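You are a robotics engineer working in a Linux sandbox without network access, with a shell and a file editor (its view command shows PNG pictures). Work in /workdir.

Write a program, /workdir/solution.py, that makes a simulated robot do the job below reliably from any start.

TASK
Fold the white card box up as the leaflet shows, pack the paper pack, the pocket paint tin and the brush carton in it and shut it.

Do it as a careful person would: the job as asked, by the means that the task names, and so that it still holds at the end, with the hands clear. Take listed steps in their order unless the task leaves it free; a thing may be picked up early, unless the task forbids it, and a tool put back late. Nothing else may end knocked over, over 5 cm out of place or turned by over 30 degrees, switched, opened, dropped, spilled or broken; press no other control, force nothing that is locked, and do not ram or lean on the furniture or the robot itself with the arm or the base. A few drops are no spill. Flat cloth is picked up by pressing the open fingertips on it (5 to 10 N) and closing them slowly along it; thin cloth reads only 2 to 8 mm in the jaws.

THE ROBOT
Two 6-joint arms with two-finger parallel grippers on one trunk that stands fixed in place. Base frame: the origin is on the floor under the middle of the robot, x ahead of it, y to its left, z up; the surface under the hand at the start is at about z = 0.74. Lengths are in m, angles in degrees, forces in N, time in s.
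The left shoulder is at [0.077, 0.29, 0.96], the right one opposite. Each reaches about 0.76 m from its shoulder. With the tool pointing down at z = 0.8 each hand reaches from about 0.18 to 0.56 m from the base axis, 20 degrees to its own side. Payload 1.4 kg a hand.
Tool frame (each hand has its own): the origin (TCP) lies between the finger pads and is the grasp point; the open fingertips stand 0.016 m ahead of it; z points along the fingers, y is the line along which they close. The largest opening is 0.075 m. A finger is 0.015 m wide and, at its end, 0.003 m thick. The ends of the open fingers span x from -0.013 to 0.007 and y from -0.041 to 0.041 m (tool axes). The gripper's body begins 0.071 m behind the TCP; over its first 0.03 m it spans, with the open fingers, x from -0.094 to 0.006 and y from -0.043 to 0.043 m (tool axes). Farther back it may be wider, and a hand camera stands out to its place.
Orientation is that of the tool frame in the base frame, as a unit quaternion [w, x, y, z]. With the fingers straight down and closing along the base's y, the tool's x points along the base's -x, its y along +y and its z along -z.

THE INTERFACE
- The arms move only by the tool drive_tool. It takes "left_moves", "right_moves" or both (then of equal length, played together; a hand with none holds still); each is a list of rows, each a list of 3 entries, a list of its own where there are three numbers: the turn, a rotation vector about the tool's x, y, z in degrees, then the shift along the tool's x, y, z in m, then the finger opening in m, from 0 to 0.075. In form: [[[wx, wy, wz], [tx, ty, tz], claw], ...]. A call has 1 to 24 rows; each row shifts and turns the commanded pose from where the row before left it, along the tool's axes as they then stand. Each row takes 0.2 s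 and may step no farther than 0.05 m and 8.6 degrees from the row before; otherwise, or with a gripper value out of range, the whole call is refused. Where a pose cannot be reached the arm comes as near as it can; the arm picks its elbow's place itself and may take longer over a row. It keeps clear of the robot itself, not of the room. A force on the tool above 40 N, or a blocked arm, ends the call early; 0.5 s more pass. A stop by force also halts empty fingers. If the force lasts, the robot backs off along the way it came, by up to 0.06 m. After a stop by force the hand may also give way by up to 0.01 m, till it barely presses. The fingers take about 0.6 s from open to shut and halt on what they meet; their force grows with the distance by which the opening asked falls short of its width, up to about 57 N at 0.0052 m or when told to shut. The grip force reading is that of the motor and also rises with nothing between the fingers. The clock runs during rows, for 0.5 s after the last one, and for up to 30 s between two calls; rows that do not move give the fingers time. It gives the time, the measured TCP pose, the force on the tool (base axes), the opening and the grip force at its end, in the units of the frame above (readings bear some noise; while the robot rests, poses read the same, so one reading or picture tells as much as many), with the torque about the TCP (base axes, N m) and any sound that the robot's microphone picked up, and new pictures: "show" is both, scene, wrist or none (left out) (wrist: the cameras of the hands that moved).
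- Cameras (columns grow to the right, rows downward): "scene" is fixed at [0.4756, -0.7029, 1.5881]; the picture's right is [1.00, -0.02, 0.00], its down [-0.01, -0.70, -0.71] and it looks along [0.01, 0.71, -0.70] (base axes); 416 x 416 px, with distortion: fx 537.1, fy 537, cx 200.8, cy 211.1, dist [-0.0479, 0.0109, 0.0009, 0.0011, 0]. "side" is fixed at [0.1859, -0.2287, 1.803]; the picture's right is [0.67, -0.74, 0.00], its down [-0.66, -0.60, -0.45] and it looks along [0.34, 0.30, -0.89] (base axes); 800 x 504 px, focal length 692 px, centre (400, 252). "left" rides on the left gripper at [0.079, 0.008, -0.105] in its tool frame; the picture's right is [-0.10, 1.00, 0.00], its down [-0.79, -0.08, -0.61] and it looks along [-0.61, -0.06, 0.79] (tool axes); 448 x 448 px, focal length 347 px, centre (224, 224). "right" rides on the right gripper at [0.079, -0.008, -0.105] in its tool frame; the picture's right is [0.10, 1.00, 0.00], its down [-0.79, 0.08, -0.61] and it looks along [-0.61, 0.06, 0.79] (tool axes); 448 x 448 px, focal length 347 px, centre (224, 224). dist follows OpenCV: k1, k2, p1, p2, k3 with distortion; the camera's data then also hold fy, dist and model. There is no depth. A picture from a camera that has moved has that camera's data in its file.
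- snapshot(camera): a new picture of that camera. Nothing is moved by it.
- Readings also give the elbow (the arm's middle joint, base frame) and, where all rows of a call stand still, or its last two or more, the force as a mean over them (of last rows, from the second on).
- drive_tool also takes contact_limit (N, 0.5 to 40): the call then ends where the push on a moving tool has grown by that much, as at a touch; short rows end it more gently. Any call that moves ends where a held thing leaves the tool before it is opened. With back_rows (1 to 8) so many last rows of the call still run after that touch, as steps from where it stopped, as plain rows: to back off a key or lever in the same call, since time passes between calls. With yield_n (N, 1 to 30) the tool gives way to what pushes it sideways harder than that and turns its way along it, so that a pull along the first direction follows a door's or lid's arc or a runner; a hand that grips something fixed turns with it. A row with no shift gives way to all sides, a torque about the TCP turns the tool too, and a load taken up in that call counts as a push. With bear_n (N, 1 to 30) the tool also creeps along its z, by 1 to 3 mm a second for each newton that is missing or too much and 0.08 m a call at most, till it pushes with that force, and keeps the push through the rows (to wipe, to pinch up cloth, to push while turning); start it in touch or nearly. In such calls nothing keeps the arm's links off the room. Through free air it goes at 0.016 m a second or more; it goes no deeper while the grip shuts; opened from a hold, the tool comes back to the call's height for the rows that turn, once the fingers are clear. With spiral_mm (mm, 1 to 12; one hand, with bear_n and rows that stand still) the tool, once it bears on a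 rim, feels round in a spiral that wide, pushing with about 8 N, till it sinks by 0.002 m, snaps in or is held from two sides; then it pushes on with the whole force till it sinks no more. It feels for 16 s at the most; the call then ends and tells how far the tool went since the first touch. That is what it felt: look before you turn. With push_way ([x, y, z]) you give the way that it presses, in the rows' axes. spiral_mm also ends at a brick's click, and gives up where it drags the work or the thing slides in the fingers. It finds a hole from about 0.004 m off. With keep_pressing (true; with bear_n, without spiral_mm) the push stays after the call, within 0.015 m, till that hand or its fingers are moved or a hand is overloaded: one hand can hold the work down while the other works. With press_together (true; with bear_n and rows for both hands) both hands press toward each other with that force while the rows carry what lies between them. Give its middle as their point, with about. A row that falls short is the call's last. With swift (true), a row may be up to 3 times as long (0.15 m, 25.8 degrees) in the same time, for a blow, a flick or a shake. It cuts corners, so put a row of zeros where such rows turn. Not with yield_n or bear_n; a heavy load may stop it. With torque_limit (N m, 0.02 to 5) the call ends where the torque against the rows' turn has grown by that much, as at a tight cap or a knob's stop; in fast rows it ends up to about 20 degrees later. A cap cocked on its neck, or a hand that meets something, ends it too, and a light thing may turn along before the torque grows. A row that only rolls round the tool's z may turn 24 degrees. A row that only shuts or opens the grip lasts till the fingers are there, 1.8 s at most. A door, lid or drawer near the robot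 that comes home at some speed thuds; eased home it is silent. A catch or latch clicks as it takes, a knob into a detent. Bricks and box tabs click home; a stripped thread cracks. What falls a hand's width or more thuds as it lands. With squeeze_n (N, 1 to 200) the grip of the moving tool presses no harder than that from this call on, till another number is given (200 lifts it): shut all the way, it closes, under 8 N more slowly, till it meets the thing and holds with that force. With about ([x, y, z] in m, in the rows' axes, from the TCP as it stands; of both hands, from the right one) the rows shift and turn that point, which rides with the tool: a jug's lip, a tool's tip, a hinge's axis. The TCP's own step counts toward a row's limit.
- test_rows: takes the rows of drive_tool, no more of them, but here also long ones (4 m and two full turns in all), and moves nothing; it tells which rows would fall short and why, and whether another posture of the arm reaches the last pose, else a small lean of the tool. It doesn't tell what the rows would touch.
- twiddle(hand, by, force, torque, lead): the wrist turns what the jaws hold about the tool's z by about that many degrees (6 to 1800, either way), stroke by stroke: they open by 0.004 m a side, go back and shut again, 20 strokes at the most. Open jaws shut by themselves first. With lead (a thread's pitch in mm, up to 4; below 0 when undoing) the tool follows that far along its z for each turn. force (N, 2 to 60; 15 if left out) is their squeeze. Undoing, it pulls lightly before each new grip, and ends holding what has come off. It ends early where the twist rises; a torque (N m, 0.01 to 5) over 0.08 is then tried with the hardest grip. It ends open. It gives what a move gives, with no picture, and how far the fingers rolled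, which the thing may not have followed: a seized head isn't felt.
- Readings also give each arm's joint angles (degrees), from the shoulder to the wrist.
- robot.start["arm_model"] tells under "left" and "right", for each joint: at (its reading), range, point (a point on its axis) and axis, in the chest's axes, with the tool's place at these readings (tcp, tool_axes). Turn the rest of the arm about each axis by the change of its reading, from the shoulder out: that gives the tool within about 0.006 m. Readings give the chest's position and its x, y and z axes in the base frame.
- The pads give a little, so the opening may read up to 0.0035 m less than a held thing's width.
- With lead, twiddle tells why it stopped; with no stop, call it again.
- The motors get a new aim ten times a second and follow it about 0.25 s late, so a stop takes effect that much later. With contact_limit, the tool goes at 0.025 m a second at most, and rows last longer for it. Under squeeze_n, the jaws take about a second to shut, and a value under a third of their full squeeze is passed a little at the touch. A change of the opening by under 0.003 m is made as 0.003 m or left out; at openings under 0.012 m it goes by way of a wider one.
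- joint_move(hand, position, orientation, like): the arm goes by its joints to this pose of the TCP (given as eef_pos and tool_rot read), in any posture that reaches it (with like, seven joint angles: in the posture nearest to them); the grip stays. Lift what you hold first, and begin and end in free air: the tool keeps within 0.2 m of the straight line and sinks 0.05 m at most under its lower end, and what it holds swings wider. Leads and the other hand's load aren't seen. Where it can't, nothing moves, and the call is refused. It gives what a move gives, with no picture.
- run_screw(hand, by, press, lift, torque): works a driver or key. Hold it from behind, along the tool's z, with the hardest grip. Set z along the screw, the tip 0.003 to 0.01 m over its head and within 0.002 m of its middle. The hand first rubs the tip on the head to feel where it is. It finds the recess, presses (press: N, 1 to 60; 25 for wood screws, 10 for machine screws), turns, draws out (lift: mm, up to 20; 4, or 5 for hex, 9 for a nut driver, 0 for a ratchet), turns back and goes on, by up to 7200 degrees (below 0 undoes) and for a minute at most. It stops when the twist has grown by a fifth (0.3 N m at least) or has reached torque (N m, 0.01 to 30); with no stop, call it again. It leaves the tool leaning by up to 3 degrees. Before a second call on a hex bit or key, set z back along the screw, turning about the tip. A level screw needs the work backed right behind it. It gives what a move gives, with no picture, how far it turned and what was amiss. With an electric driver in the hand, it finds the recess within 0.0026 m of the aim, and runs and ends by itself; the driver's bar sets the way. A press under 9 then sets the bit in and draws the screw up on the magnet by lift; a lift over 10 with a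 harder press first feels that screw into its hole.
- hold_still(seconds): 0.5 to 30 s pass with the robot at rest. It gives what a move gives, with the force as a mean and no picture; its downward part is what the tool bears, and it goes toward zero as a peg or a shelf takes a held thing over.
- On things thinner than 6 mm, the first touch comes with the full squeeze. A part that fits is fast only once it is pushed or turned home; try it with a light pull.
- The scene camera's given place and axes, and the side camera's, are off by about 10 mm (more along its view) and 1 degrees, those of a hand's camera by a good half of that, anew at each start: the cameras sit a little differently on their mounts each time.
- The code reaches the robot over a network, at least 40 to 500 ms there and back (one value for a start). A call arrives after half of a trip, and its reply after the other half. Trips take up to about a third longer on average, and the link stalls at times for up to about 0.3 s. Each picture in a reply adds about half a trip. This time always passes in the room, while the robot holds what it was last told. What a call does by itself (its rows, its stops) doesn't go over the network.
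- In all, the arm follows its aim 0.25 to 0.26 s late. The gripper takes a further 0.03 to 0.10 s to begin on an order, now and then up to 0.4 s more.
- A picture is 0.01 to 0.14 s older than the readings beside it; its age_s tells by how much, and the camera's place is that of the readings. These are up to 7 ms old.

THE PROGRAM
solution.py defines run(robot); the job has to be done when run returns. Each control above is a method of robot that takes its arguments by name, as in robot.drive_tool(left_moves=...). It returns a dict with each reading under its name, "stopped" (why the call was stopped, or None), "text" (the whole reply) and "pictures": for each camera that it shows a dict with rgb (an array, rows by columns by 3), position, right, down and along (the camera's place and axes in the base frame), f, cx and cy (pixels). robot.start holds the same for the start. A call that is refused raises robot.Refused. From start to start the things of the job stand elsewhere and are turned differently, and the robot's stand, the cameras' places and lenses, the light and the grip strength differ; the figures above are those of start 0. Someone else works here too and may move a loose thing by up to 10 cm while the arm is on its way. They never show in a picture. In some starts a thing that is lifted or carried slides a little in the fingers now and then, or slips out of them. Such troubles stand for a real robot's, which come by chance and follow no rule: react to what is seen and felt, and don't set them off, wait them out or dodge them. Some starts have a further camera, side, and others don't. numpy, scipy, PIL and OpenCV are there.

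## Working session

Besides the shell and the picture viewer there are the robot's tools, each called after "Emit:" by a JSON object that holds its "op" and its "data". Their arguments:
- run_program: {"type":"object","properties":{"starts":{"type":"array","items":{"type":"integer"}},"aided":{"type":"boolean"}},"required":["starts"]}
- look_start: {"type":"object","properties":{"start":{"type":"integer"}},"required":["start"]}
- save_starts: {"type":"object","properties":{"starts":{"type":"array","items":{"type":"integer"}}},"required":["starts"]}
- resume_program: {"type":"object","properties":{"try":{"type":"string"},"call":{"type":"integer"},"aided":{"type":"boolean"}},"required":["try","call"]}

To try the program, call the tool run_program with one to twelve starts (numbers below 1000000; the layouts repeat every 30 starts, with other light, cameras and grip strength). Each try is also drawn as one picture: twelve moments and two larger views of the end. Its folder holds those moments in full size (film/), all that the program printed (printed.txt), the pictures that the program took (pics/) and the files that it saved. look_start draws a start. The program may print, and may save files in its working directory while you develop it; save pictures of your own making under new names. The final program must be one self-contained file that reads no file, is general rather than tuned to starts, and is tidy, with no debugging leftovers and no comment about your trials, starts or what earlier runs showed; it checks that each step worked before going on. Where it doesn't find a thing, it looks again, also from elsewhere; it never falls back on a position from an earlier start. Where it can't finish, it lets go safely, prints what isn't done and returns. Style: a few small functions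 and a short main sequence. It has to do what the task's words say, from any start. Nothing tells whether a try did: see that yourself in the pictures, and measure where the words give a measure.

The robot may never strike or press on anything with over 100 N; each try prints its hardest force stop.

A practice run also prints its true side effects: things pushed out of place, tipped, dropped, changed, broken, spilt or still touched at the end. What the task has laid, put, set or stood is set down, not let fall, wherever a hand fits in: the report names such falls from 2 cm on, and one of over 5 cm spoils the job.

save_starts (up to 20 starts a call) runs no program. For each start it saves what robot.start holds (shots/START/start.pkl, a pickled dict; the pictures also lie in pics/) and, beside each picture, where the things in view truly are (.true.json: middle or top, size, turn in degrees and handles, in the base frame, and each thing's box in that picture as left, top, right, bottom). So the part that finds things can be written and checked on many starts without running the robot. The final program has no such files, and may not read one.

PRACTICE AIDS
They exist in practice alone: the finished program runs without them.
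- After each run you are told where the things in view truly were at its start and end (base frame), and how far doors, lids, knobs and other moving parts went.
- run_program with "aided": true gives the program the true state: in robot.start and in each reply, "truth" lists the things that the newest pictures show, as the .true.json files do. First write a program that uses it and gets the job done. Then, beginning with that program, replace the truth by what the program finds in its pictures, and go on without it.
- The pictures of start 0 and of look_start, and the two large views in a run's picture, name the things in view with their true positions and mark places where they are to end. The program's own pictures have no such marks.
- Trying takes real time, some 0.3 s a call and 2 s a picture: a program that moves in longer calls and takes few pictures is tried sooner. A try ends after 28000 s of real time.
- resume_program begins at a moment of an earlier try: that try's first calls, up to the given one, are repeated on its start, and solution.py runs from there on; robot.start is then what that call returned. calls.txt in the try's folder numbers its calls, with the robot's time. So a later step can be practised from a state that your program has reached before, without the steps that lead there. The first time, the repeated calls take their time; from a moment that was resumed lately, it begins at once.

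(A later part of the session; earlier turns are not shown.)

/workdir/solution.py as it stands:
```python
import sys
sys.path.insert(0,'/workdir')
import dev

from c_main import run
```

```bash
cd /workdir && cat mk.sh && cat build.py && wc -l c_*.py dev.py && cat c_main.py
```

```text
#!/bin/bash
# usage: mk.sh "dev statements"
cat > /workdir/solution.py <<F
import sys
sys.path.insert(0,'/workdir')
import dev
$1
from c_main import run
F
"""concatenate the parts into the final program"""
import re,sys
HEAD='''"""Fold a flat card blank into a box, pack three things into it and shut the lid, with two soft arms.

A Kalman filter fits a folding model of the blank to the cameras' pictures. It tracks where the box lies, how far
each crease is folded and how the arms' readings err, and all motions are planned from that model.
"""
'''
out=[HEAD]
for name in 'arm box see job fold roll item lid main'.split():
    lines=[l for l in open(f'c_{name}.py').read().split('\n') if not re.search(r'^from c_\w+ import|\bdev\.|import dev|# dev',l)]
    out.append('\n'.join(lines).strip('\n')+'\n\n\n')
s=''.join(out).rstrip('\n')+'\n'
open(sys.argv[1] if len(sys.argv)>1 else 'solution.py','w').write(s)
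print(len(s.split('\n')),'lines; longest',max(map(len,s.split('\n'))))
compile(s,'solution.py','exec')
   338 c_arm.py
   145 c_box.py
   333 c_fold.py
   230 c_item.py
   126 c_job.py
   232 c_lid.py
    65 c_main.py
   104 c_roll.py
   104 c_roll_120.py
   396 c_see.py
    88 dev.py
  2161 total
from c_lid import *

# ---------------------------------------------------------------- the job


def begin(bot):
    """Find the blank and the gap to the next table, and choose where to work."""
    pictures = bot.overview()
    if not bot.world.find_blank(pictures) and not any(bot.world.find_blank([view]) for view in bot.lookouts(("left", "right"))):
        raise Failed("the blank is not to be seen")
    bot.calibrate(bot.left, bot.box.at(0, 30))
    for picture in pictures:
        picture.calibrate(bot.world.state[World.PARTS[picture.name]])
    near, right = table_corner(pictures)
    bot.place = np.array([np.clip(1000 * near + 82, 408, 422), 197, -1])
    bot.gap = np.linspace([0.2, right - 0.01, TABLE], [0.8, right - 0.01, TABLE], 40)
    dev.say('edge', near, right, bot.place)


def clear_table(bot):
    set_box(bot, [bot.place[0], np.clip(1000 * bot.box.centre[1] + 30, bot.place[1], 290), 0], (20, 40, 6))
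    bot.park(bot.left)
    bot.calibrate(bot.right, bot.box.at(0, -130))
    make_room(bot)


def fold_front(bot):
    roll_front(bot)
    seat_front(bot)


def attempt(bot, step, *arguments):
    """Do a step, starting it afresh if it fails; False if it cannot be done."""
    for again in range(3):
        if again and dev.ONCE: break
        try:
            if again and bot.place is not None:
                bot.survey(None)
            if step not in (begin, clear_table, shut, press_home):
                set_box(bot, bot.place)
            step(bot, *arguments)
            return True
        except (Failed, bot.link.Refused) as trouble:
            print("Trouble:", trouble)
            bot.stand_clear()
    return False


def run(robot):
    robot = dev.Link(robot)
    bot = Job(robot)
    steps = [("find the blank", begin), ("make room for folding", clear_table),
             *[(f"fold the {name}", fold_panel, bot.left, name, 76, 145) for name in ("right side", "left side")],
             *[(f"fold the {name} ear", fold_ear, f"{name} ear", angle)
               for name, angle in (("left back", 92), ("right back", 92), ("right front", 86), ("left front", 86))],
             ("crease the inner wall", fold_inner), ("roll in the front wall", fold_front), ("fold the wings and flap", fold_lid),
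             *[(f"pack the {item.name}", pack, item) for item in bot.items], ("shut the box", shut),
             ("press the front edge home", press_home)]
    steps = dev.resume(bot, steps)
    for done, (_, *step) in enumerate(steps):
        dev.stage(bot, _)
        if not attempt(bot, *step):
            print("Not done:", ", ".join(name for name, *_ in steps[done:]))
            return
    print("The box is folded, packed and shut.")
```

```bash
cd /workdir && python3 build.py && grep -n "dev\b" solution.py | head; cp solution.py sol_141.py
```

```text
1920 lines; longest 132
```

Emit:
{"op": "run_program", "data": {"starts": [312,313,314,315,316,317,318,319,320,321,322,323]}}

```text
start 312: the program ran to its end; ended at 1185 s after 609 calls; force stops 0; side effects: none; picture: runs/141_start312/film.png
truly, at the start (base frame, m): white card box middle [0.342, 0.115, 0.741], turned -3.0 degrees; paper pack middle [0.318, -0.156, 0.748], turned 8.0 degrees; white card box inside top [0.342, 0.117, 0.743], turned -3.0 degrees; pocket paint tin middle [0.545, -0.07, 0.749], turned -37.0 degrees; brush carton middle [0.427, -0.21, 0.748], turned 120.0 degrees; white card box left side middle [0.231, 0.121, 0.741], turned to 0.0 degrees (shut 90.0, open 0.0); white card box inner wall middle [0.334, -0.043, 0.741], turned to -0.0 degrees (shut 90.0, open 0.0); white card box back wall middle [0.347, 0.217, 0.741], turned to -0.0 degrees (shut 90.0, open 0.0); white card box left back ear middle [0.236, 0.222, 0.741], turned to 0.0 degrees (shut 90.0, open 0.0); white card box wall top middle [0.336, -0.015, 0.741], turned to -0.0 degrees (shut 90.0, open 0.0); white card box front wall middle [0.337, 0.013, 0.741], turned to -0.0 degrees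 (shut 90.0, open 0.0); white card box left front ear middle [0.226, 0.018, 0.741], turned to -0.0 degrees (shut 90.0, open 0.0); white card box right side middle [0.454, 0.109, 0.741], turned to 0.0 degrees (shut 90.0, open 0.0); white card box right back ear middle [0.458, 0.211, 0.741], turned to 0.0 degrees (shut 90.0, open 0.0); white card box lid middle [0.352, 0.313, 0.741], turned to 0.0 degrees (shut 90.0, open 0.0); white card box left lid wing middle [0.251, 0.321, 0.741], turned to 0.0 degrees (shut 90.0, open 0.0)
truly, at the end (base frame, m): white card box middle [0.413, 0.161, 0.741], turned 1.0 degrees; pocket paint tin middle [0.392, 0.133, 0.752], turned 2.0 degrees; brush carton middle [0.462, 0.162, 0.751], turned 90.0 degrees; brass thumb nut middle [0.269, 0.65, 0.746], turned -90.0 degrees; white page block middle [0.434, 0.616, 0.801], turned 0.0 degrees; blue divider middle [0.44, 0.661, 0.801], turned 0.0 degrees; white card box left back ear middle [0.353, 0.233, 0.767], turned to 89.6 degrees (shut 90.0, open 0.0); brown page block middle [0.434, 0.704, 0.801], turned 0.0 degrees; slotted block middle [0.434, 0.66, 0.753], turned -90.0 degrees; white card box back wall middle [0.412, 0.238, 0.767], turned to 88.0 degrees (shut 90.0, open 0.0); white card box left lid wing middle [0.33, 0.164, 0.769], turned to 87.9 degrees (shut 90.0, open 0.0); white card box left side middle [0.326, 0.159, 0.767], turned to 89.6 degrees (shut 90.0, open 0.0); white card box right back ear middle [0.471, 0.235, 0.767], turned to 89.5 degrees (shut 90.0, open 0.0); white card box lid middle [0.413, 0.168, 0.788], turned to 94.6 degrees (shut 90.0, open 0.0)
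truly, parts that move: white card box left side turns from 90 (shut) to 0 (open) degrees: 0 at the start, 0 to 135.5 on the way, 89.6 at the end; white card box inner wall turns from 90 (shut) to 0 (open) degrees: -0 at the start, -0 to 122.2 on the way, 93 at the end; white card box back wall turns from 90 (shut) to 0 (open) degrees: -0 at the start, -1.5 to 90.6 on the way, 88 at the end; white card box left back ear turns from 90 (shut) to 0 (open) degrees: 0 at the start, -2.3 to 160.2 on the way, 89.6 at the end; white card box wall top turns from 90 (shut) to 0 (open) degrees: -0 at the start, -0.1 to 87.4 on the way, 87.4 at the end; white card box front wall turns from 90 (shut) to 0 (open) degrees: -0 at the start, -0.7 to 91.2 on the way, 89.5 at the end; white card box left front ear turns from 90 (shut) to 0 (open) degrees: -0 at the start, -2.3 to 153.7 on the way, 89.6 at the end; white card box right side turns from 90 (shut) to 0 (open) degrees: 0 at the start, 0 to 140.2 on the way, 89.6 at the end
The box is folded, packed and shut.

start 313: the program ran to its end; ended at 1285 s after 652 calls; force stops 0; side effects: none; picture: runs/141_start313/film.png
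truly, at the start (base frame, m): white card box middle [0.427, 0.237, 0.741], turned -1.0 degrees; paper pack middle [0.522, -0.031, 0.748], turned 60.0 degrees; white card box inside top [0.427, 0.239, 0.743], turned -1.0 degrees; pocket paint tin middle [0.375, -0.078, 0.749], turned -45.0 degrees; brush carton middle [0.656, -0.029, 0.748], turned 82.0 degrees; white card box left side middle [0.315, 0.239, 0.741], turned to 0.0 degrees (shut 90.0, open 0.0); white card box left front ear middle [0.314, 0.136, 0.741], turned to -0.0 degrees (shut 90.0, open 0.0); white card box left back ear middle [0.316, 0.34, 0.741], turned to 0.0 degrees (shut 90.0, open 0.0); white card box front wall middle [0.426, 0.136, 0.741], turned to -0.0 degrees (shut 90.0, open 0.0); white card box back wall middle [0.428, 0.339, 0.741], turned to -0.0 degrees (shut 90.0, open 0.0); white card box wall top middle [0.425, 0.107, 0.741], turned to -0.0 degrees (shut 90.0, open 0.0); white card box inner wall middle [0.425, 0.079, 0.741], turned to -0.0 degrees (shut 90.0, open 0.0); white card box left lid wing middle [0.327, 0.44, 0.741], turned to 0.0 degrees (shut 90.0, open 0.0); white card box right side middle [0.538, 0.236, 0.741], turned to 0.0 degrees (shut 90.0, open 0.0); white card box lid middle [0.429, 0.436, 0.741], turned to 0.0 degrees (shut 90.0, open 0.0); white card box right front ear middle [0.537, 0.134, 0.741], turned to -0.0 degrees (shut 90.0, open 0.0)
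truly, at the end (base frame, m): white card box middle [0.409, 0.154, 0.741], turned 0.0 degrees; paper pack middle [0.385, 0.19, 0.751], turned 1.0 degrees; pocket paint tin middle [0.387, 0.126, 0.752], turned 0.0 degrees; brush carton middle [0.459, 0.153, 0.751], turned -91.0 degrees; white card box left back ear middle [0.35, 0.228, 0.767], turned to 89.4 degrees (shut 90.0, open 0.0); white card box back wall middle [0.409, 0.232, 0.767], turned to 87.6 degrees (shut 90.0, open 0.0); brass thumb nut middle [0.369, 0.75, 0.746], turned -90.0 degrees; white card box left lid wing middle [0.326, 0.159, 0.77], turned to 87.9 degrees (shut 90.0, open 0.0); white card box left side middle [0.322, 0.154, 0.767], turned to 89.8 degrees (shut 90.0, open 0.0); white card box right back ear middle [0.467, 0.228, 0.767], turned to 89.4 degrees (shut 90.0, open 0.0); white card box lid middle [0.409, 0.161, 0.79], turned to 93.9 degrees (shut 90.0, open 0.0); brass thumb nut middle [0.369, 0.81, 0.746], turned -90.0 degrees; white page block middle [0.534, 0.716, 0.801], turned 0.0 degrees
truly, parts that move: white card box left side turns from 90 (shut) to 0 (open) degrees: 0 at the start, 0 to 135.7 on the way, 89.8 at the end; white card box left front ear turns from 90 (shut) to 0 (open) degrees: -0 at the start, -2.6 to 154.2 on the way, 89.6 at the end; white card box left back ear turns from 90 (shut) to 0 (open) degrees: 0 at the start, -2.6 to 160.3 on the way, 89.4 at the end; white card box front wall turns from 90 (shut) to 0 (open) degrees: -0 at the start, -0.5 to 91 on the way, 89.4 at the end; white card box back wall turns from 90 (shut) to 0 (open) degrees: -0 at the start, -1.5 to 90.5 on the way, 87.6 at the end; white card box wall top turns from 90 (shut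) to 0 (open) degrees: -0 at the start, -0.1 to 93.9 on the way, 92.5 at the end; white card box inner wall turns from 90 (shut) to 0 (open) degrees: -0 at the start, -0 to 122.4 on the way, 86.6 at the end; white card box left lid wing turns from 90 (shut) to 0 (open) degrees: 0 at the start, 0 to 156.4 on the way, 87.9 at the end
The box is folded, packed and shut.

start 314: the program ran to its end; ended at 1394 s after 621 calls; force stops 0; side effects: none; picture: runs/141_start314/film.png
truly, at the start (base frame, m): white card box middle [0.503, 0.073, 0.741], turned 23.0 degrees; paper pack middle [0.725, -0.118, 0.748], turned -118.0 degrees; white card box inside top [0.503, 0.074, 0.743], turned 23.0 degrees; pocket paint tin middle [0.46, -0.169, 0.749], turned 161.0 degrees; brush carton middle [0.605, -0.226, 0.748], turned 26.0 degrees; white card box left back ear middle [0.361, 0.123, 0.741], turned to 0.0 degrees (shut 90.0, open 0.0); white card box left lid wing middle [0.332, 0.219, 0.741], turned to 0.0 degrees (shut 90.0, open 0.0); white card box left side middle [0.4, 0.029, 0.741], turned to 0.0 degrees (shut 90.0, open 0.0); white card box back wall middle [0.464, 0.166, 0.741], turned to -0.0 degrees (shut 90.0, open 0.0); white card box lid middle [0.427, 0.256, 0.741], turned to -0.0 degrees (shut 90.0, open 0.0); white card box lid flap middle [0.391, 0.34, 0.741], turned to 0.0 degrees (shut 90.0, open 0.0); white card box left front ear middle [0.44, -0.065, 0.741], turned to -0.0 degrees (shut 90.0, open 0.0); white card box right lid wing middle [0.519, 0.297, 0.741], turned to 0.0 degrees (shut 90.0, open 0.0); white card box right back ear middle [0.567, 0.209, 0.741], turned to 0.0 degrees (shut 90.0, open 0.0);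 white card box front wall middle [0.543, -0.021, 0.741], turned to -0.0 degrees (shut 90.0, open 0.0); white card box right side middle [0.606, 0.116, 0.741], turned to 0.0 degrees (shut 90.0, open 0.0)
truly, at the end (base frame, m): white card box middle [0.412, 0.163, 0.741], turned 0.0 degrees; paper pack middle [0.389, 0.198, 0.751], turned -179.0 degrees; pocket paint tin middle [0.391, 0.137, 0.752], turned -179.0 degrees; brush carton middle [0.46, 0.164, 0.751], turned -89.0 degrees; brass thumb nut middle [0.419, 0.6, 0.746], turned -90.0 degrees; white card box left back ear middle [0.353, 0.236, 0.767], turned to 89.6 degrees (shut 90.0, open 0.0); brass thumb nut middle [0.419, 0.66, 0.746], turned -90.0 degrees; white card box back wall middle [0.411, 0.24, 0.767], turned to 89.4 degrees (shut 90.0, open 0.0); white card box left lid wing middle [0.329, 0.166, 0.769], turned to 87.9 degrees (shut 90.0, open 0.0); white card box left side middle [0.325, 0.163, 0.767], turned to 89.5 degrees (shut 90.0, open 0.0); white card box right back ear middle [0.47, 0.237, 0.767], turned to 89.6 degrees (shut 90.0, open 0.0); white card box lid middle [0.412, 0.169, 0.788], turned to 93.1 degrees (shut 90.0, open 0.0); white page block middle [0.584, 0.566, 0.801], turned 0.0 degrees; blue divider middle [0.59, 0.611, 0.801], turned 0.0 degrees
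truly, parts that move: white card box left back ear turns from 90 (shut) to 0 (open) degrees: 0 at the start, -5.2 to 159.6 on the way, 89.6 at the end; white card box left lid wing turns from 90 (shut) to 0 (open) degrees: 0 at the start, 0 to 152.1 on the way, 87.9 at the end; white card box left side turns from 90 (shut) to 0 (open) degrees: 0 at the start, 0 to 137.1 on the way, 89.5 at the end; white card box back wall turns from 90 (shut) to 0 (open) degrees: -0 at the start, -1.3 to 90.5 on the way, 89.4 at the end; white card box lid turns from 90 (shut) to 0 (open) degrees: -0 at the start, -0.4 to 93.1 on the way, 93.1 at the end; white card box lid flap turns from 90 (shut) to 0 (open) degrees: 0 at the start, 0 to 114.3 on the way, 85.6 at the end; white card box left front ear turns from 90 (shut) to 0 (open) degrees: -0 at the start, -5.3 to 154.7 on the way, 89.6 at the end; white card box right lid wing turns from 90 (shut) to 0 (open) degrees: 0 at the start, 0 to 161.5 on the way, 89.4 at the end
The box is folded, packed and shut.

start 315: the program ran to its end; ended at 1210 s after 646 calls; force stops 0; side effects: none; picture: runs/141_start315/film.png
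truly, at the start (base frame, m): white card box middle [0.421, 0.216, 0.741], turned 12.0 degrees; paper pack middle [0.533, -0.023, 0.748], turned 111.0 degrees; white card box inside top [0.421, 0.218, 0.743], turned 12.0 degrees; pocket paint tin middle [0.349, -0.106, 0.749], turned 116.0 degrees; brush carton middle [0.568, -0.179, 0.748], turned -114.0 degrees; white card box left side middle [0.312, 0.193, 0.741], turned to 0.0 degrees (shut 90.0, open 0.0); white card box left front ear middle [0.334, 0.093, 0.741], turned to -0.0 degrees (shut 90.0, open 0.0); white card box left back ear middle [0.291, 0.292, 0.741], turned to 0.0 degrees (shut 90.0, open 0.0); white card box front wall middle [0.443, 0.117, 0.741], turned to -0.0 degrees (shut 90.0, open 0.0); white card box wall top middle [0.449, 0.089, 0.741], turned to -0.0 degrees (shut 90.0, open 0.0); white card box back wall middle [0.4, 0.316, 0.741], turned to -0.0 degrees (shut 90.0, open 0.0); white card box inner wall middle [0.455, 0.062, 0.741], turned to -0.0 degrees (shut 90.0, open 0.0); white card box left lid wing middle [0.28, 0.392, 0.741], turned to 0.0 degrees (shut 90.0, open 0.0); white card box right side middle [0.53, 0.24, 0.741], turned to 0.0 degrees (shut 90.0, open 0.0); white card box right front ear middle [0.552, 0.14, 0.741], turned to -0.0 degrees (shut 90.0, open 0.0); white card box lid middle [0.379, 0.41, 0.741], turned to -0.0 degrees (shut 90.0, open 0.0)
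truly, at the end (base frame, m): white card box middle [0.398, 0.154, 0.741], turned 1.0 degrees; paper pack middle [0.376, 0.188, 0.751], turned 1.0 degrees; pocket paint tin middle [0.379, 0.125, 0.752], turned 1.0 degrees; brush carton middle [0.451, 0.156, 0.751], turned 90.0 degrees; white card box left back ear middle [0.339, 0.227, 0.767], turned to 89.4 degrees (shut 90.0, open 0.0); white card box back wall middle [0.397, 0.232, 0.767], turned to 87.5 degrees (shut 90.0, open 0.0); white card box left lid wing middle [0.316, 0.157, 0.771], turned to 87.9 degrees (shut 90.0, open 0.0); white card box left side middle [0.312, 0.153, 0.767], turned to 89.5 degrees (shut 90.0, open 0.0); brass thumb nut middle [0.369, 0.75, 0.746], turned -90.0 degrees; white card box right back ear middle [0.456, 0.228, 0.767], turned to 89.4 degrees (shut 90.0, open 0.0); white card box lid middle [0.398, 0.161, 0.79], turned to 93.6 degrees (shut 90.0, open 0.0)
truly, parts that move: white card box left side turns from 90 (shut) to 0 (open) degrees: 0 at the start, 0 to 136.2 on the way, 89.5 at the end; white card box left front ear turns from 90 (shut) to 0 (open) degrees: -0 at the start, -3.5 to 154.4 on the way, 89.6 at the end; white card box left back ear turns from 90 (shut) to 0 (open) degrees: 0 at the start, -3.5 to 159.8 on the way, 89.4 at the end; white card box front wall turns from 90 (shut) to 0 (open) degrees: -0 at the start, -0.7 to 91.2 on the way, 89.5 at the end; white card box wall top turns from 90 (shut) to 0 (open) degrees: -0 at the start, -0.1 to 92.3 on the way, 91.9 at the end; white card box back wall turns from 90 (shut) to 0 (open) degrees: -0 at the start, -1.2 to 90.5 on the way, 87.5 at the end; white card box inner wall turns from 90 (shut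) to 0 (open) degrees: -0 at the start, -0 to 124.9 on the way, 88.3 at the end; white card box left lid wing turns from 90 (shut) to 0 (open) degrees: 0 at the start, 0 to 150.6 on the way, 87.9 at the end
The box is folded, packed and shut.

start 316: the program ran to its end; ended at 1293 s after 694 calls; force stops 0; side effects: none; picture: runs/141_start316/film.png
truly, at the start (base frame, m): white card box middle [0.461, 0.295, 0.741], turned -6.0 degrees; paper pack middle [0.568, 0.052, 0.748], turned 112.0 degrees; white card box inside top [0.461, 0.297, 0.743], turned -6.0 degrees; pocket paint tin middle [0.41, -0.063, 0.749], turned 175.0 degrees; brush carton middle [0.525, -0.169, 0.748], turned -87.0 degrees; white card box left front ear middle [0.34, 0.204, 0.741], turned to -0.0 degrees (shut 90.0, open 0.0); white card box left side middle [0.35, 0.306, 0.741], turned to 0.0 degrees (shut 90.0, open 0.0); white card box wall top middle [0.448, 0.165, 0.741], turned to -0.0 degrees (shut 90.0, open 0.0); white card box inner wall middle [0.445, 0.138, 0.741], turned to 0.0 degrees (shut 90.0, open 0.0); white card box front wall middle [0.451, 0.194, 0.741], turned to -0.0 degrees (shut 90.0, open 0.0); white card box left back ear middle [0.36, 0.407, 0.741], turned to 0.0 degrees (shut 90.0, open 0.0); white card box right front ear middle [0.562, 0.182, 0.741], turned to -0.0 degrees (shut 90.0, open 0.0); white card box back wall middle [0.471, 0.396, 0.741], turned to -0.0 degrees (shut 90.0, open 0.0); white card box right side middle [0.572, 0.284, 0.741], turned to 0.0 degrees (shut 90.0, open 0.0); white card box left lid wing middle [0.38, 0.505, 0.741], turned to 0.0 degrees (shut 90.0, open 0.0); white card box right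 back ear middle [0.582, 0.385, 0.741], turned to 0.0 degrees (shut 90.0, open 0.0)
truly, at the end (base frame, m): white card box middle [0.423, 0.15, 0.741], turned 0.0 degrees; paper pack middle [0.402, 0.185, 0.751], turned -1.0 degrees; white card box inside top [0.423, 0.152, 0.743], turned 0.0 degrees; pocket paint tin middle [0.4, 0.125, 0.752], turned -180.0 degrees; brush carton middle [0.471, 0.152, 0.751], turned 89.0 degrees; white card box left back ear middle [0.364, 0.224, 0.767], turned to 89.5 degrees (shut 90.0, open 0.0); white card box back wall middle [0.423, 0.227, 0.767], turned to 88.9 degrees (shut 90.0, open 0.0); white page block middle [0.484, 0.716, 0.801], turned 0.0 degrees; white card box left lid wing middle [0.34, 0.154, 0.769], turned to 88.7 degrees (shut 90.0, open 0.0); white card box left side middle [0.336, 0.15, 0.767], turned to 89.6 degrees (shut 90.0, open 0.0); white card box right back ear middle [0.481, 0.224, 0.767], turned to 89.5 degrees (shut 90.0, open 0.0); white card box lid middle [0.423, 0.156, 0.788], turned to 93.6 degrees (shut 90.0, open 0.0); blue divider middle [0.49, 0.761, 0.801], turned 0.0 degrees
truly, parts that move: white card box left front ear turns from 90 (shut) to 0 (open) degrees: -0 at the start, -1.6 to 154.1 on the way, 89.6 at the end; white card box left side turns from 90 (shut) to 0 (open) degrees: 0 at the start, 0 to 134.1 on the way, 89.6 at the end; white card box wall top turns from 90 (shut) to 0 (open) degrees: -0 at the start, -0.1 to 92.5 on the way, 92.3 at the end; white card box inner wall turns from 90 (shut) to 0 (open) degrees: 0 at the start, 0 to 122.8 on the way, 88 at the end; white card box front wall turns from 90 (shut) to 0 (open) degrees: -0 at the start, -1 to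 90.9 on the way, 89.5 at the end; white card box left back ear turns from 90 (shut) to 0 (open) degrees: 0 at the start, -0.1 to 160.9 on the way, 89.5 at the end; white card box right front ear turns from 90 (shut) to 0 (open) degrees: -0 at the start, -13.8 to 150.8 on the way, 89.6 at the end; white card box back wall turns from 90 (shut) to 0 (open) degrees: -0 at the start, -1.3 to 90.5 on the way, 88.9 at the end
The box is folded, packed and shut.

start 317: the program ran to its end; ended at 1237 s after 636 calls; force stops 0; side effects: none; picture: runs/141_start317/film.png
truly, at the start (base frame, m): white card box middle [0.52, 0.152, 0.741], turned 15.0 degrees; paper pack middle [0.694, -0.084, 0.748], turned -22.0 degrees; white card box inside top [0.52, 0.153, 0.743], turned 15.0 degrees; pocket paint tin middle [0.362, -0.041, 0.749], turned 110.0 degrees; brush carton middle [0.5, -0.11, 0.748], turned -145.0 degrees; white card box left back ear middle [0.386, 0.221, 0.741], turned to 0.0 degrees (shut 90.0, open 0.0); white card box left side middle [0.412, 0.123, 0.741], turned to 0.0 degrees (shut 90.0, open 0.0); white card box left lid wing middle [0.371, 0.32, 0.741], turned to 0.0 degrees (shut 90.0, open 0.0); white card box left front ear middle [0.439, 0.024, 0.741], turned to -0.0 degrees (shut 90.0, open 0.0); white card box back wall middle [0.494, 0.25, 0.741], turned to -0.0 degrees (shut 90.0, open 0.0); white card box lid middle [0.469, 0.343, 0.741], turned to 0.0 degrees (shut 90.0, open 0.0); white card box front wall middle [0.546, 0.053, 0.741], turned to -0.0 degrees (shut 90.0, open 0.0); white card box inner wall middle [0.561, -0.001, 0.741], turned to 0.0 degrees (shut 90.0, open 0.0); white card box wall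 top middle [0.554, 0.026, 0.741], turned to -0.0 degrees (shut 90.0, open 0.0); white card box lid flap middle [0.445, 0.432, 0.741], turned to 0.0 degrees (shut 90.0, open 0.0); white card box right back ear middle [0.602, 0.278, 0.741], turned to 0.0 degrees (shut 90.0, open 0.0)
truly, at the end (base frame, m): white card box middle [0.413, 0.146, 0.741], turned -1.0 degrees; paper pack middle [0.389, 0.18, 0.751], turned -1.0 degrees; white card box inside top [0.413, 0.148, 0.743], turned -1.0 degrees; pocket paint tin middle [0.387, 0.116, 0.752], turned -1.0 degrees; brush carton middle [0.461, 0.144, 0.751], turned 89.0 degrees; white card box left back ear middle [0.355, 0.22, 0.767], turned to 89.4 degrees (shut 90.0, open 0.0); brass thumb nut middle [0.369, 0.7, 0.746], turned -90.0 degrees; white card box back wall middle [0.414, 0.224, 0.767], turned to 87.6 degrees (shut 90.0, open 0.0); white card box left lid wing middle [0.33, 0.152, 0.77], turned to 88.6 degrees (shut 90.0, open 0.0); white card box left side middle [0.326, 0.147, 0.767], turned to 89.7 degrees (shut 90.0, open 0.0); brass thumb nut middle [0.369, 0.76, 0.746], turned -90.0 degrees; white page block middle [0.534, 0.666, 0.801], turned 0.0 degrees; white card box right back ear middle [0.472, 0.219, 0.767], turned to 89.4 degrees (shut 90.0, open 0.0); white card box lid middle [0.413, 0.153, 0.79], turned to 94.0 degrees (shut 90.0, open 0.0); blue divider middle [0.54, 0.711, 0.801], turned 0.0 degrees
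truly, parts that move: white card box left back ear turns from 90 (shut) to 0 (open) degrees: 0 at the start, -1.3 to 160.1 on the way, 89.4 at the end; white card box left side turns from 90 (shut) to 0 (open) degrees: 0 at the start, 0 to 135 on the way, 89.7 at the end; white card box left lid wing turns from 90 (shut) to 0 (open) degrees: 0 at the start, 0 to 153.7 on the way, 88.6 at the end; white card box left front ear turns from 90 (shut) to 0 (open) degrees: -0 at the start, -1.4 to 153.8 on the way, 89.6 at the end; white card box back wall turns from 90 (shut) to 0 (open) degrees: -0 at the start, -1.6 to 90.5 on the way, 87.6 at the end; white card box lid turns from 90 (shut) to 0 (open) degrees: 0 at the start, -1.3 to 95 on the way, 94 at the end; white card box front wall turns from 90 (shut) to 0 (open) degrees: -0 at the start, -0.5 to 91.6 on the way, 89.5 at the end; white card box inner wall turns from 90 (shut) to 0 (open) degrees: 0 at the start, 0 to 123.4 on the way, 86.7 at the end
The box is folded, packed and shut.

start 318: the program ran to its end; ended at 1212 s after 586 calls; force stops 0; side effects: none; picture: runs/141_start318/film.png
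truly, at the start (base frame, m): white card box middle [0.425, 0.081, 0.741], turned 0.0 degrees; paper pack middle [0.293, -0.107, 0.748], turned 147.0 degrees; white card box inside top [0.425, 0.083, 0.743], turned 0.0 degrees; pocket paint tin middle [0.311, -0.222, 0.749], turned -162.0 degrees; brush carton middle [0.585, -0.137, 0.748], turned -134.0 degrees; white card box left side middle [0.313, 0.081, 0.741], turned to 0.0 degrees (shut 90.0, open 0.0); white card box left back ear middle [0.313, 0.182, 0.741], turned to 0.0 degrees (shut 90.0, open 0.0); white card box left front ear middle [0.313, -0.021, 0.741], turned to -0.0 degrees (shut 90.0, open 0.0); white card box back wall middle [0.424, 0.183, 0.741], turned to -0.0 degrees (shut 90.0, open 0.0); white card box inner wall middle [0.425, -0.077, 0.741], turned to -0.0 degrees (shut 90.0, open 0.0); white card box wall top middle [0.425, -0.049, 0.741], turned to -0.0 degrees (shut 90.0, open 0.0); white card box front wall middle [0.425, -0.02, 0.741], turned to -0.0 degrees (shut 90.0, open 0.0); white card box left lid wing middle [0.323, 0.283, 0.741], turned to 0.0 degrees (shut 90.0, open 0.0); white card box lid middle [0.424, 0.28, 0.741], turned to 0.0 degrees (shut 90.0, open 0.0); white card box right side middle [0.536, 0.082, 0.741], turned to 0.0 degrees (shut 90.0, open 0.0); white card box right back ear middle [0.536, 0.183, 0.741], turned to 0.0 degrees (shut 90.0, open 0.0)
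truly, at the end (base frame, m): white card box middle [0.419, 0.15, 0.741], turned 0.0 degrees; paper pack middle [0.396, 0.188, 0.751], turned -180.0 degrees; pocket paint tin middle [0.396, 0.125, 0.752], turned -180.0 degrees; brush carton middle [0.468, 0.154, 0.751], turned 90.0 degrees; white card box left back ear middle [0.36, 0.224, 0.767], turned to 89.4 degrees (shut 90.0, open 0.0); white page block middle [0.484, 0.666, 0.801], turned 0.0 degrees; white card box back wall middle [0.419, 0.228, 0.767], turned to 87.5 degrees (shut 90.0, open 0.0); white card box left lid wing middle [0.336, 0.154, 0.771], turned to 87.9 degrees (shut 90.0, open 0.0); blue divider middle [0.49, 0.711, 0.801], turned 0.0 degrees; white card box left side middle [0.332, 0.15, 0.767], turned to 89.7 degrees (shut 90.0, open 0.0); white card box right back ear middle [0.477, 0.224, 0.767], turned to 89.4 degrees (shut 90.0, open 0.0); white card box lid middle [0.419, 0.157, 0.79], turned to 93.5 degrees (shut 90.0, open 0.0); slotted block middle [0.484, 0.71, 0.753], turned -90.0 degrees; brown page block middle [0.484, 0.754, 0.801], turned 0.0 degrees
truly, parts that move: white card box left side turns from 90 (shut) to 0 (open) degrees: 0 at the start, 0 to 135.5 on the way, 89.7 at the end; white card box left back ear turns from 90 (shut) to 0 (open) degrees: 0 at the start, -2.1 to 160 on the way, 89.4 at the end; white card box left front ear turns from 90 (shut) to 0 (open) degrees: -0 at the start, -2.2 to 153.7 on the way, 89.6 at the end; white card box back wall turns from 90 (shut) to 0 (open) degrees: -0 at the start, -1.3 to 90.5 on the way, 87.5 at the end; white card box inner wall turns from 90 (shut) to 0 (open) degrees: -0 at the start, -0 to 123.2 on the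 way, 86.5 at the end; white card box wall top turns from 90 (shut) to 0 (open) degrees: -0 at the start, -0.1 to 94.1 on the way, 93.6 at the end; white card box front wall turns from 90 (shut) to 0 (open) degrees: -0 at the start, -1.9 to 90.7 on the way, 89.5 at the end; white card box left lid wing turns from 90 (shut) to 0 (open) degrees: 0 at the start, 0 to 155.4 on the way, 87.9 at the end
The box is folded, packed and shut.

start 319: the program ran to its end; ended at 1167 s after 626 calls; force stops 1, the hardest at 40 N; side effects: none; picture: runs/141_start319/film.png
truly, at the start (base frame, m): white card box middle [0.344, 0.161, 0.741], turned 6.0 degrees; paper pack middle [0.638, -0.14, 0.748], turned -94.0 degrees; white card box inside top [0.344, 0.163, 0.743], turned 6.0 degrees; pocket paint tin middle [0.47, -0.087, 0.749], turned -112.0 degrees; brush carton middle [0.314, -0.107, 0.748], turned 122.0 degrees; white card box left side middle [0.233, 0.15, 0.741], turned to -0.0 degrees (shut 90.0, open 0.0); white card box back wall middle [0.334, 0.263, 0.741], turned to -0.0 degrees (shut 90.0, open 0.0); white card box front wall middle [0.355, 0.06, 0.741], turned to -0.0 degrees (shut 90.0, open 0.0); white card box left back ear middle [0.223, 0.25, 0.741], turned to 0.0 degrees (shut 90.0, open 0.0); white card box left front ear middle [0.244, 0.048, 0.741], turned to -0.0 degrees (shut 90.0, open 0.0); white card box wall top middle [0.358, 0.032, 0.741], turned to -0.0 degrees (shut 90.0, open 0.0); white card box right side middle [0.455, 0.173, 0.741], turned to -0.0 degrees (shut 90.0, open 0.0); white card box inner wall middle [0.361, 0.004, 0.741], turned to -0.0 degrees (shut 90.0, open 0.0); white card box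 right back ear middle [0.445, 0.274, 0.741], turned to 0.0 degrees (shut 90.0, open 0.0); white card box right front ear middle [0.466, 0.071, 0.741], turned to -0.0 degrees (shut 90.0, open 0.0); white card box lid middle [0.324, 0.359, 0.741], turned to -0.0 degrees (shut 90.0, open 0.0)
truly, at the end (base frame, m): white card box middle [0.414, 0.15, 0.741], turned 0.0 degrees; paper pack middle [0.394, 0.186, 0.751], turned 179.0 degrees; pocket paint tin middle [0.394, 0.125, 0.752], turned 180.0 degrees; brush carton middle [0.463, 0.15, 0.751], turned -91.0 degrees; brass thumb nut middle [0.319, 0.7, 0.746], turned -90.0 degrees; white card box left back ear middle [0.356, 0.223, 0.767], turned to 89.4 degrees (shut 90.0, open 0.0); white page block middle [0.484, 0.666, 0.801], turned 0.0 degrees; white card box back wall middle [0.415, 0.227, 0.767], turned to 87.5 degrees (shut 90.0, open 0.0); brass thumb nut middle [0.319, 0.76, 0.746], turned -90.0 degrees; white card box left lid wing middle [0.333, 0.154, 0.771], turned to 91.2 degrees (shut 90.0, open 0.0); white card box left side middle [0.328, 0.15, 0.767], turned to 89.7 degrees (shut 90.0, open 0.0); blue divider middle [0.49, 0.711, 0.801], turned 0.0 degrees; white card box right back ear middle [0.473, 0.223, 0.767], turned to 89.5 degrees (shut 90.0, open 0.0); white card box lid middle [0.414, 0.157, 0.79], turned to 93.7 degrees (shut 90.0, open 0.0); slotted block middle [0.484, 0.71, 0.753], turned -90.0 degrees
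truly, parts that move: white card box left side turns from 90 (shut) to 0 (open) degrees: -0 at the start, -0 to 134.1 on the way, 89.7 at the end; white card box back wall turns from 90 (shut) to 0 (open) degrees: -0 at the start, -1.3 to 90.5 on the way, 87.5 at the end; white card box front wall turns from 90 (shut) to 0 (open) degrees: -0 at the start, -0.9 to 92 on the way, 89.5 at the end; white card box left back ear turns from 90 (shut) to 0 (open) degrees: 0 at the start, 0 to 159.7 on the way, 89.4 at the end; white card box left front ear turns from 90 (shut) to 0 (open) degrees: -0 at the start, -0.4 to 154.2 on the way, 89.6 at the end; white card box wall top turns from 90 (shut) to 0 (open) degrees: -0 at the start, -0.1 to 93.8 on the way, 93.4 at the end; white card box right side turns from 90 (shut) to 0 (open) degrees: -0 at the start, -0 to 140 on the way, 89.7 at the end; white card box inner wall turns from 90 (shut) to 0 (open) degrees: -0 at the start, -0 to 122 on the way, 86.7 at the end
The box is folded, packed and shut.

start 320: the program ran to its end; ended at 1345 s after 648 calls; force stops 0; side effects: none; picture: runs/141_start320/film.png
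truly, at the start (base frame, m): white card box middle [0.508, 0.093, 0.741], turned 24.0 degrees; paper pack middle [0.612, -0.276, 0.748], turned -148.0 degrees; white card box inside top [0.508, 0.094, 0.743], turned 24.0 degrees; pocket paint tin middle [0.476, -0.137, 0.749], turned 144.0 degrees; brush carton middle [0.649, -0.147, 0.748], turned 102.0 degrees; white card box left back ear middle [0.366, 0.14, 0.741], turned to 0.0 degrees (shut 90.0, open 0.0); white card box left side middle [0.406, 0.048, 0.741], turned to 0.0 degrees (shut 90.0, open 0.0); white card box left lid wing middle [0.335, 0.236, 0.741], turned to 0.0 degrees (shut 90.0, open 0.0); white card box left front ear middle [0.448, -0.046, 0.741], turned to -0.0 degrees (shut 90.0, open 0.0); white card box back wall middle [0.467, 0.186, 0.741], turned to -0.0 degrees (shut 90.0, open 0.0); white card box lid middle [0.429, 0.274, 0.741], turned to -0.0 degrees (shut 90.0, open 0.0); white card box front wall middle [0.549, -0.001, 0.741], turned to -0.0 degrees (shut 90.0, open 0.0); white card box lid flap middle [0.391, 0.358, 0.741], turned to 0.0 degrees (shut 90.0, open 0.0); white card box wall top middle [0.561, -0.027, 0.741], turned to -0.0 degrees (shut 90.0, open 0.0); white card box inner wall middle [0.572, -0.052, 0.741], turned to -0.0 degrees (shut 90.0, open 0.0); white card box right back ear middle [0.57, 0.23, 0.741], turned to 0.0 degrees (shut 90.0, open 0.0)
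truly, at the end (base frame, m): white card box middle [0.416, 0.146, 0.741], turned 4.0 degrees; paper pack middle [0.391, 0.179, 0.751], turned -177.0 degrees; white card box inside top [0.416, 0.148, 0.743], turned 4.0 degrees; pocket paint tin middle [0.394, 0.118, 0.752], turned -176.0 degrees; brush carton middle [0.463, 0.142, 0.751], turned -87.0 degrees; white card box left back ear middle [0.353, 0.216, 0.767], turned to 89.4 degrees (shut 90.0, open 0.0); white card box back wall middle [0.411, 0.224, 0.767], turned to 87.6 degrees (shut 90.0, open 0.0); white card box left lid wing middle [0.334, 0.146, 0.77], turned to 89.8 degrees (shut 90.0, open 0.0); white card box left side middle [0.329, 0.141, 0.767], turned to 89.5 degrees (shut 90.0, open 0.0); white card box right back ear middle [0.47, 0.223, 0.767], turned to 89.4 degrees (shut 90.0, open 0.0); white card box lid middle [0.415, 0.153, 0.79], turned to 93.9 degrees (shut 90.0, open 0.0); white page block middle [0.584, 0.616, 0.801], turned 0.0 degrees
truly, parts that move: white card box left back ear turns from 90 (shut) to 0 (open) degrees: 0 at the start, -7.3 to 160.7 on the way, 89.4 at the end; white card box left side turns from 90 (shut) to 0 (open) degrees: 0 at the start, 0 to 138.1 on the way, 89.5 at the end; white card box left lid wing turns from 90 (shut) to 0 (open) degrees: 0 at the start, 0 to 154.3 on the way, 89.8 at the end; white card box left front ear turns from 90 (shut) to 0 (open) degrees: -0 at the start, -7.3 to 153.9 on the way, 89.6 at the end; white card box back wall turns from 90 (shut) to 0 (open) degrees: -0 at the start, -1.1 to 90.5 on the way, 87.6 at the end; white card box lid turns from 90 (shut) to 0 (open) degrees: -0 at the start, -1.1 to 93.9 on the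 way, 93.9 at the end; white card box front wall turns from 90 (shut) to 0 (open) degrees: -0 at the start, -1.5 to 91.5 on the way, 89.5 at the end; white card box lid flap turns from 90 (shut) to 0 (open) degrees: 0 at the start, 0 to 120.3 on the way, 85 at the end
The box is folded, packed and shut.

start 321: the program ran to its end; ended at 1156 s after 602 calls; force stops 0; side effects: none; picture: runs/141_start321/film.png
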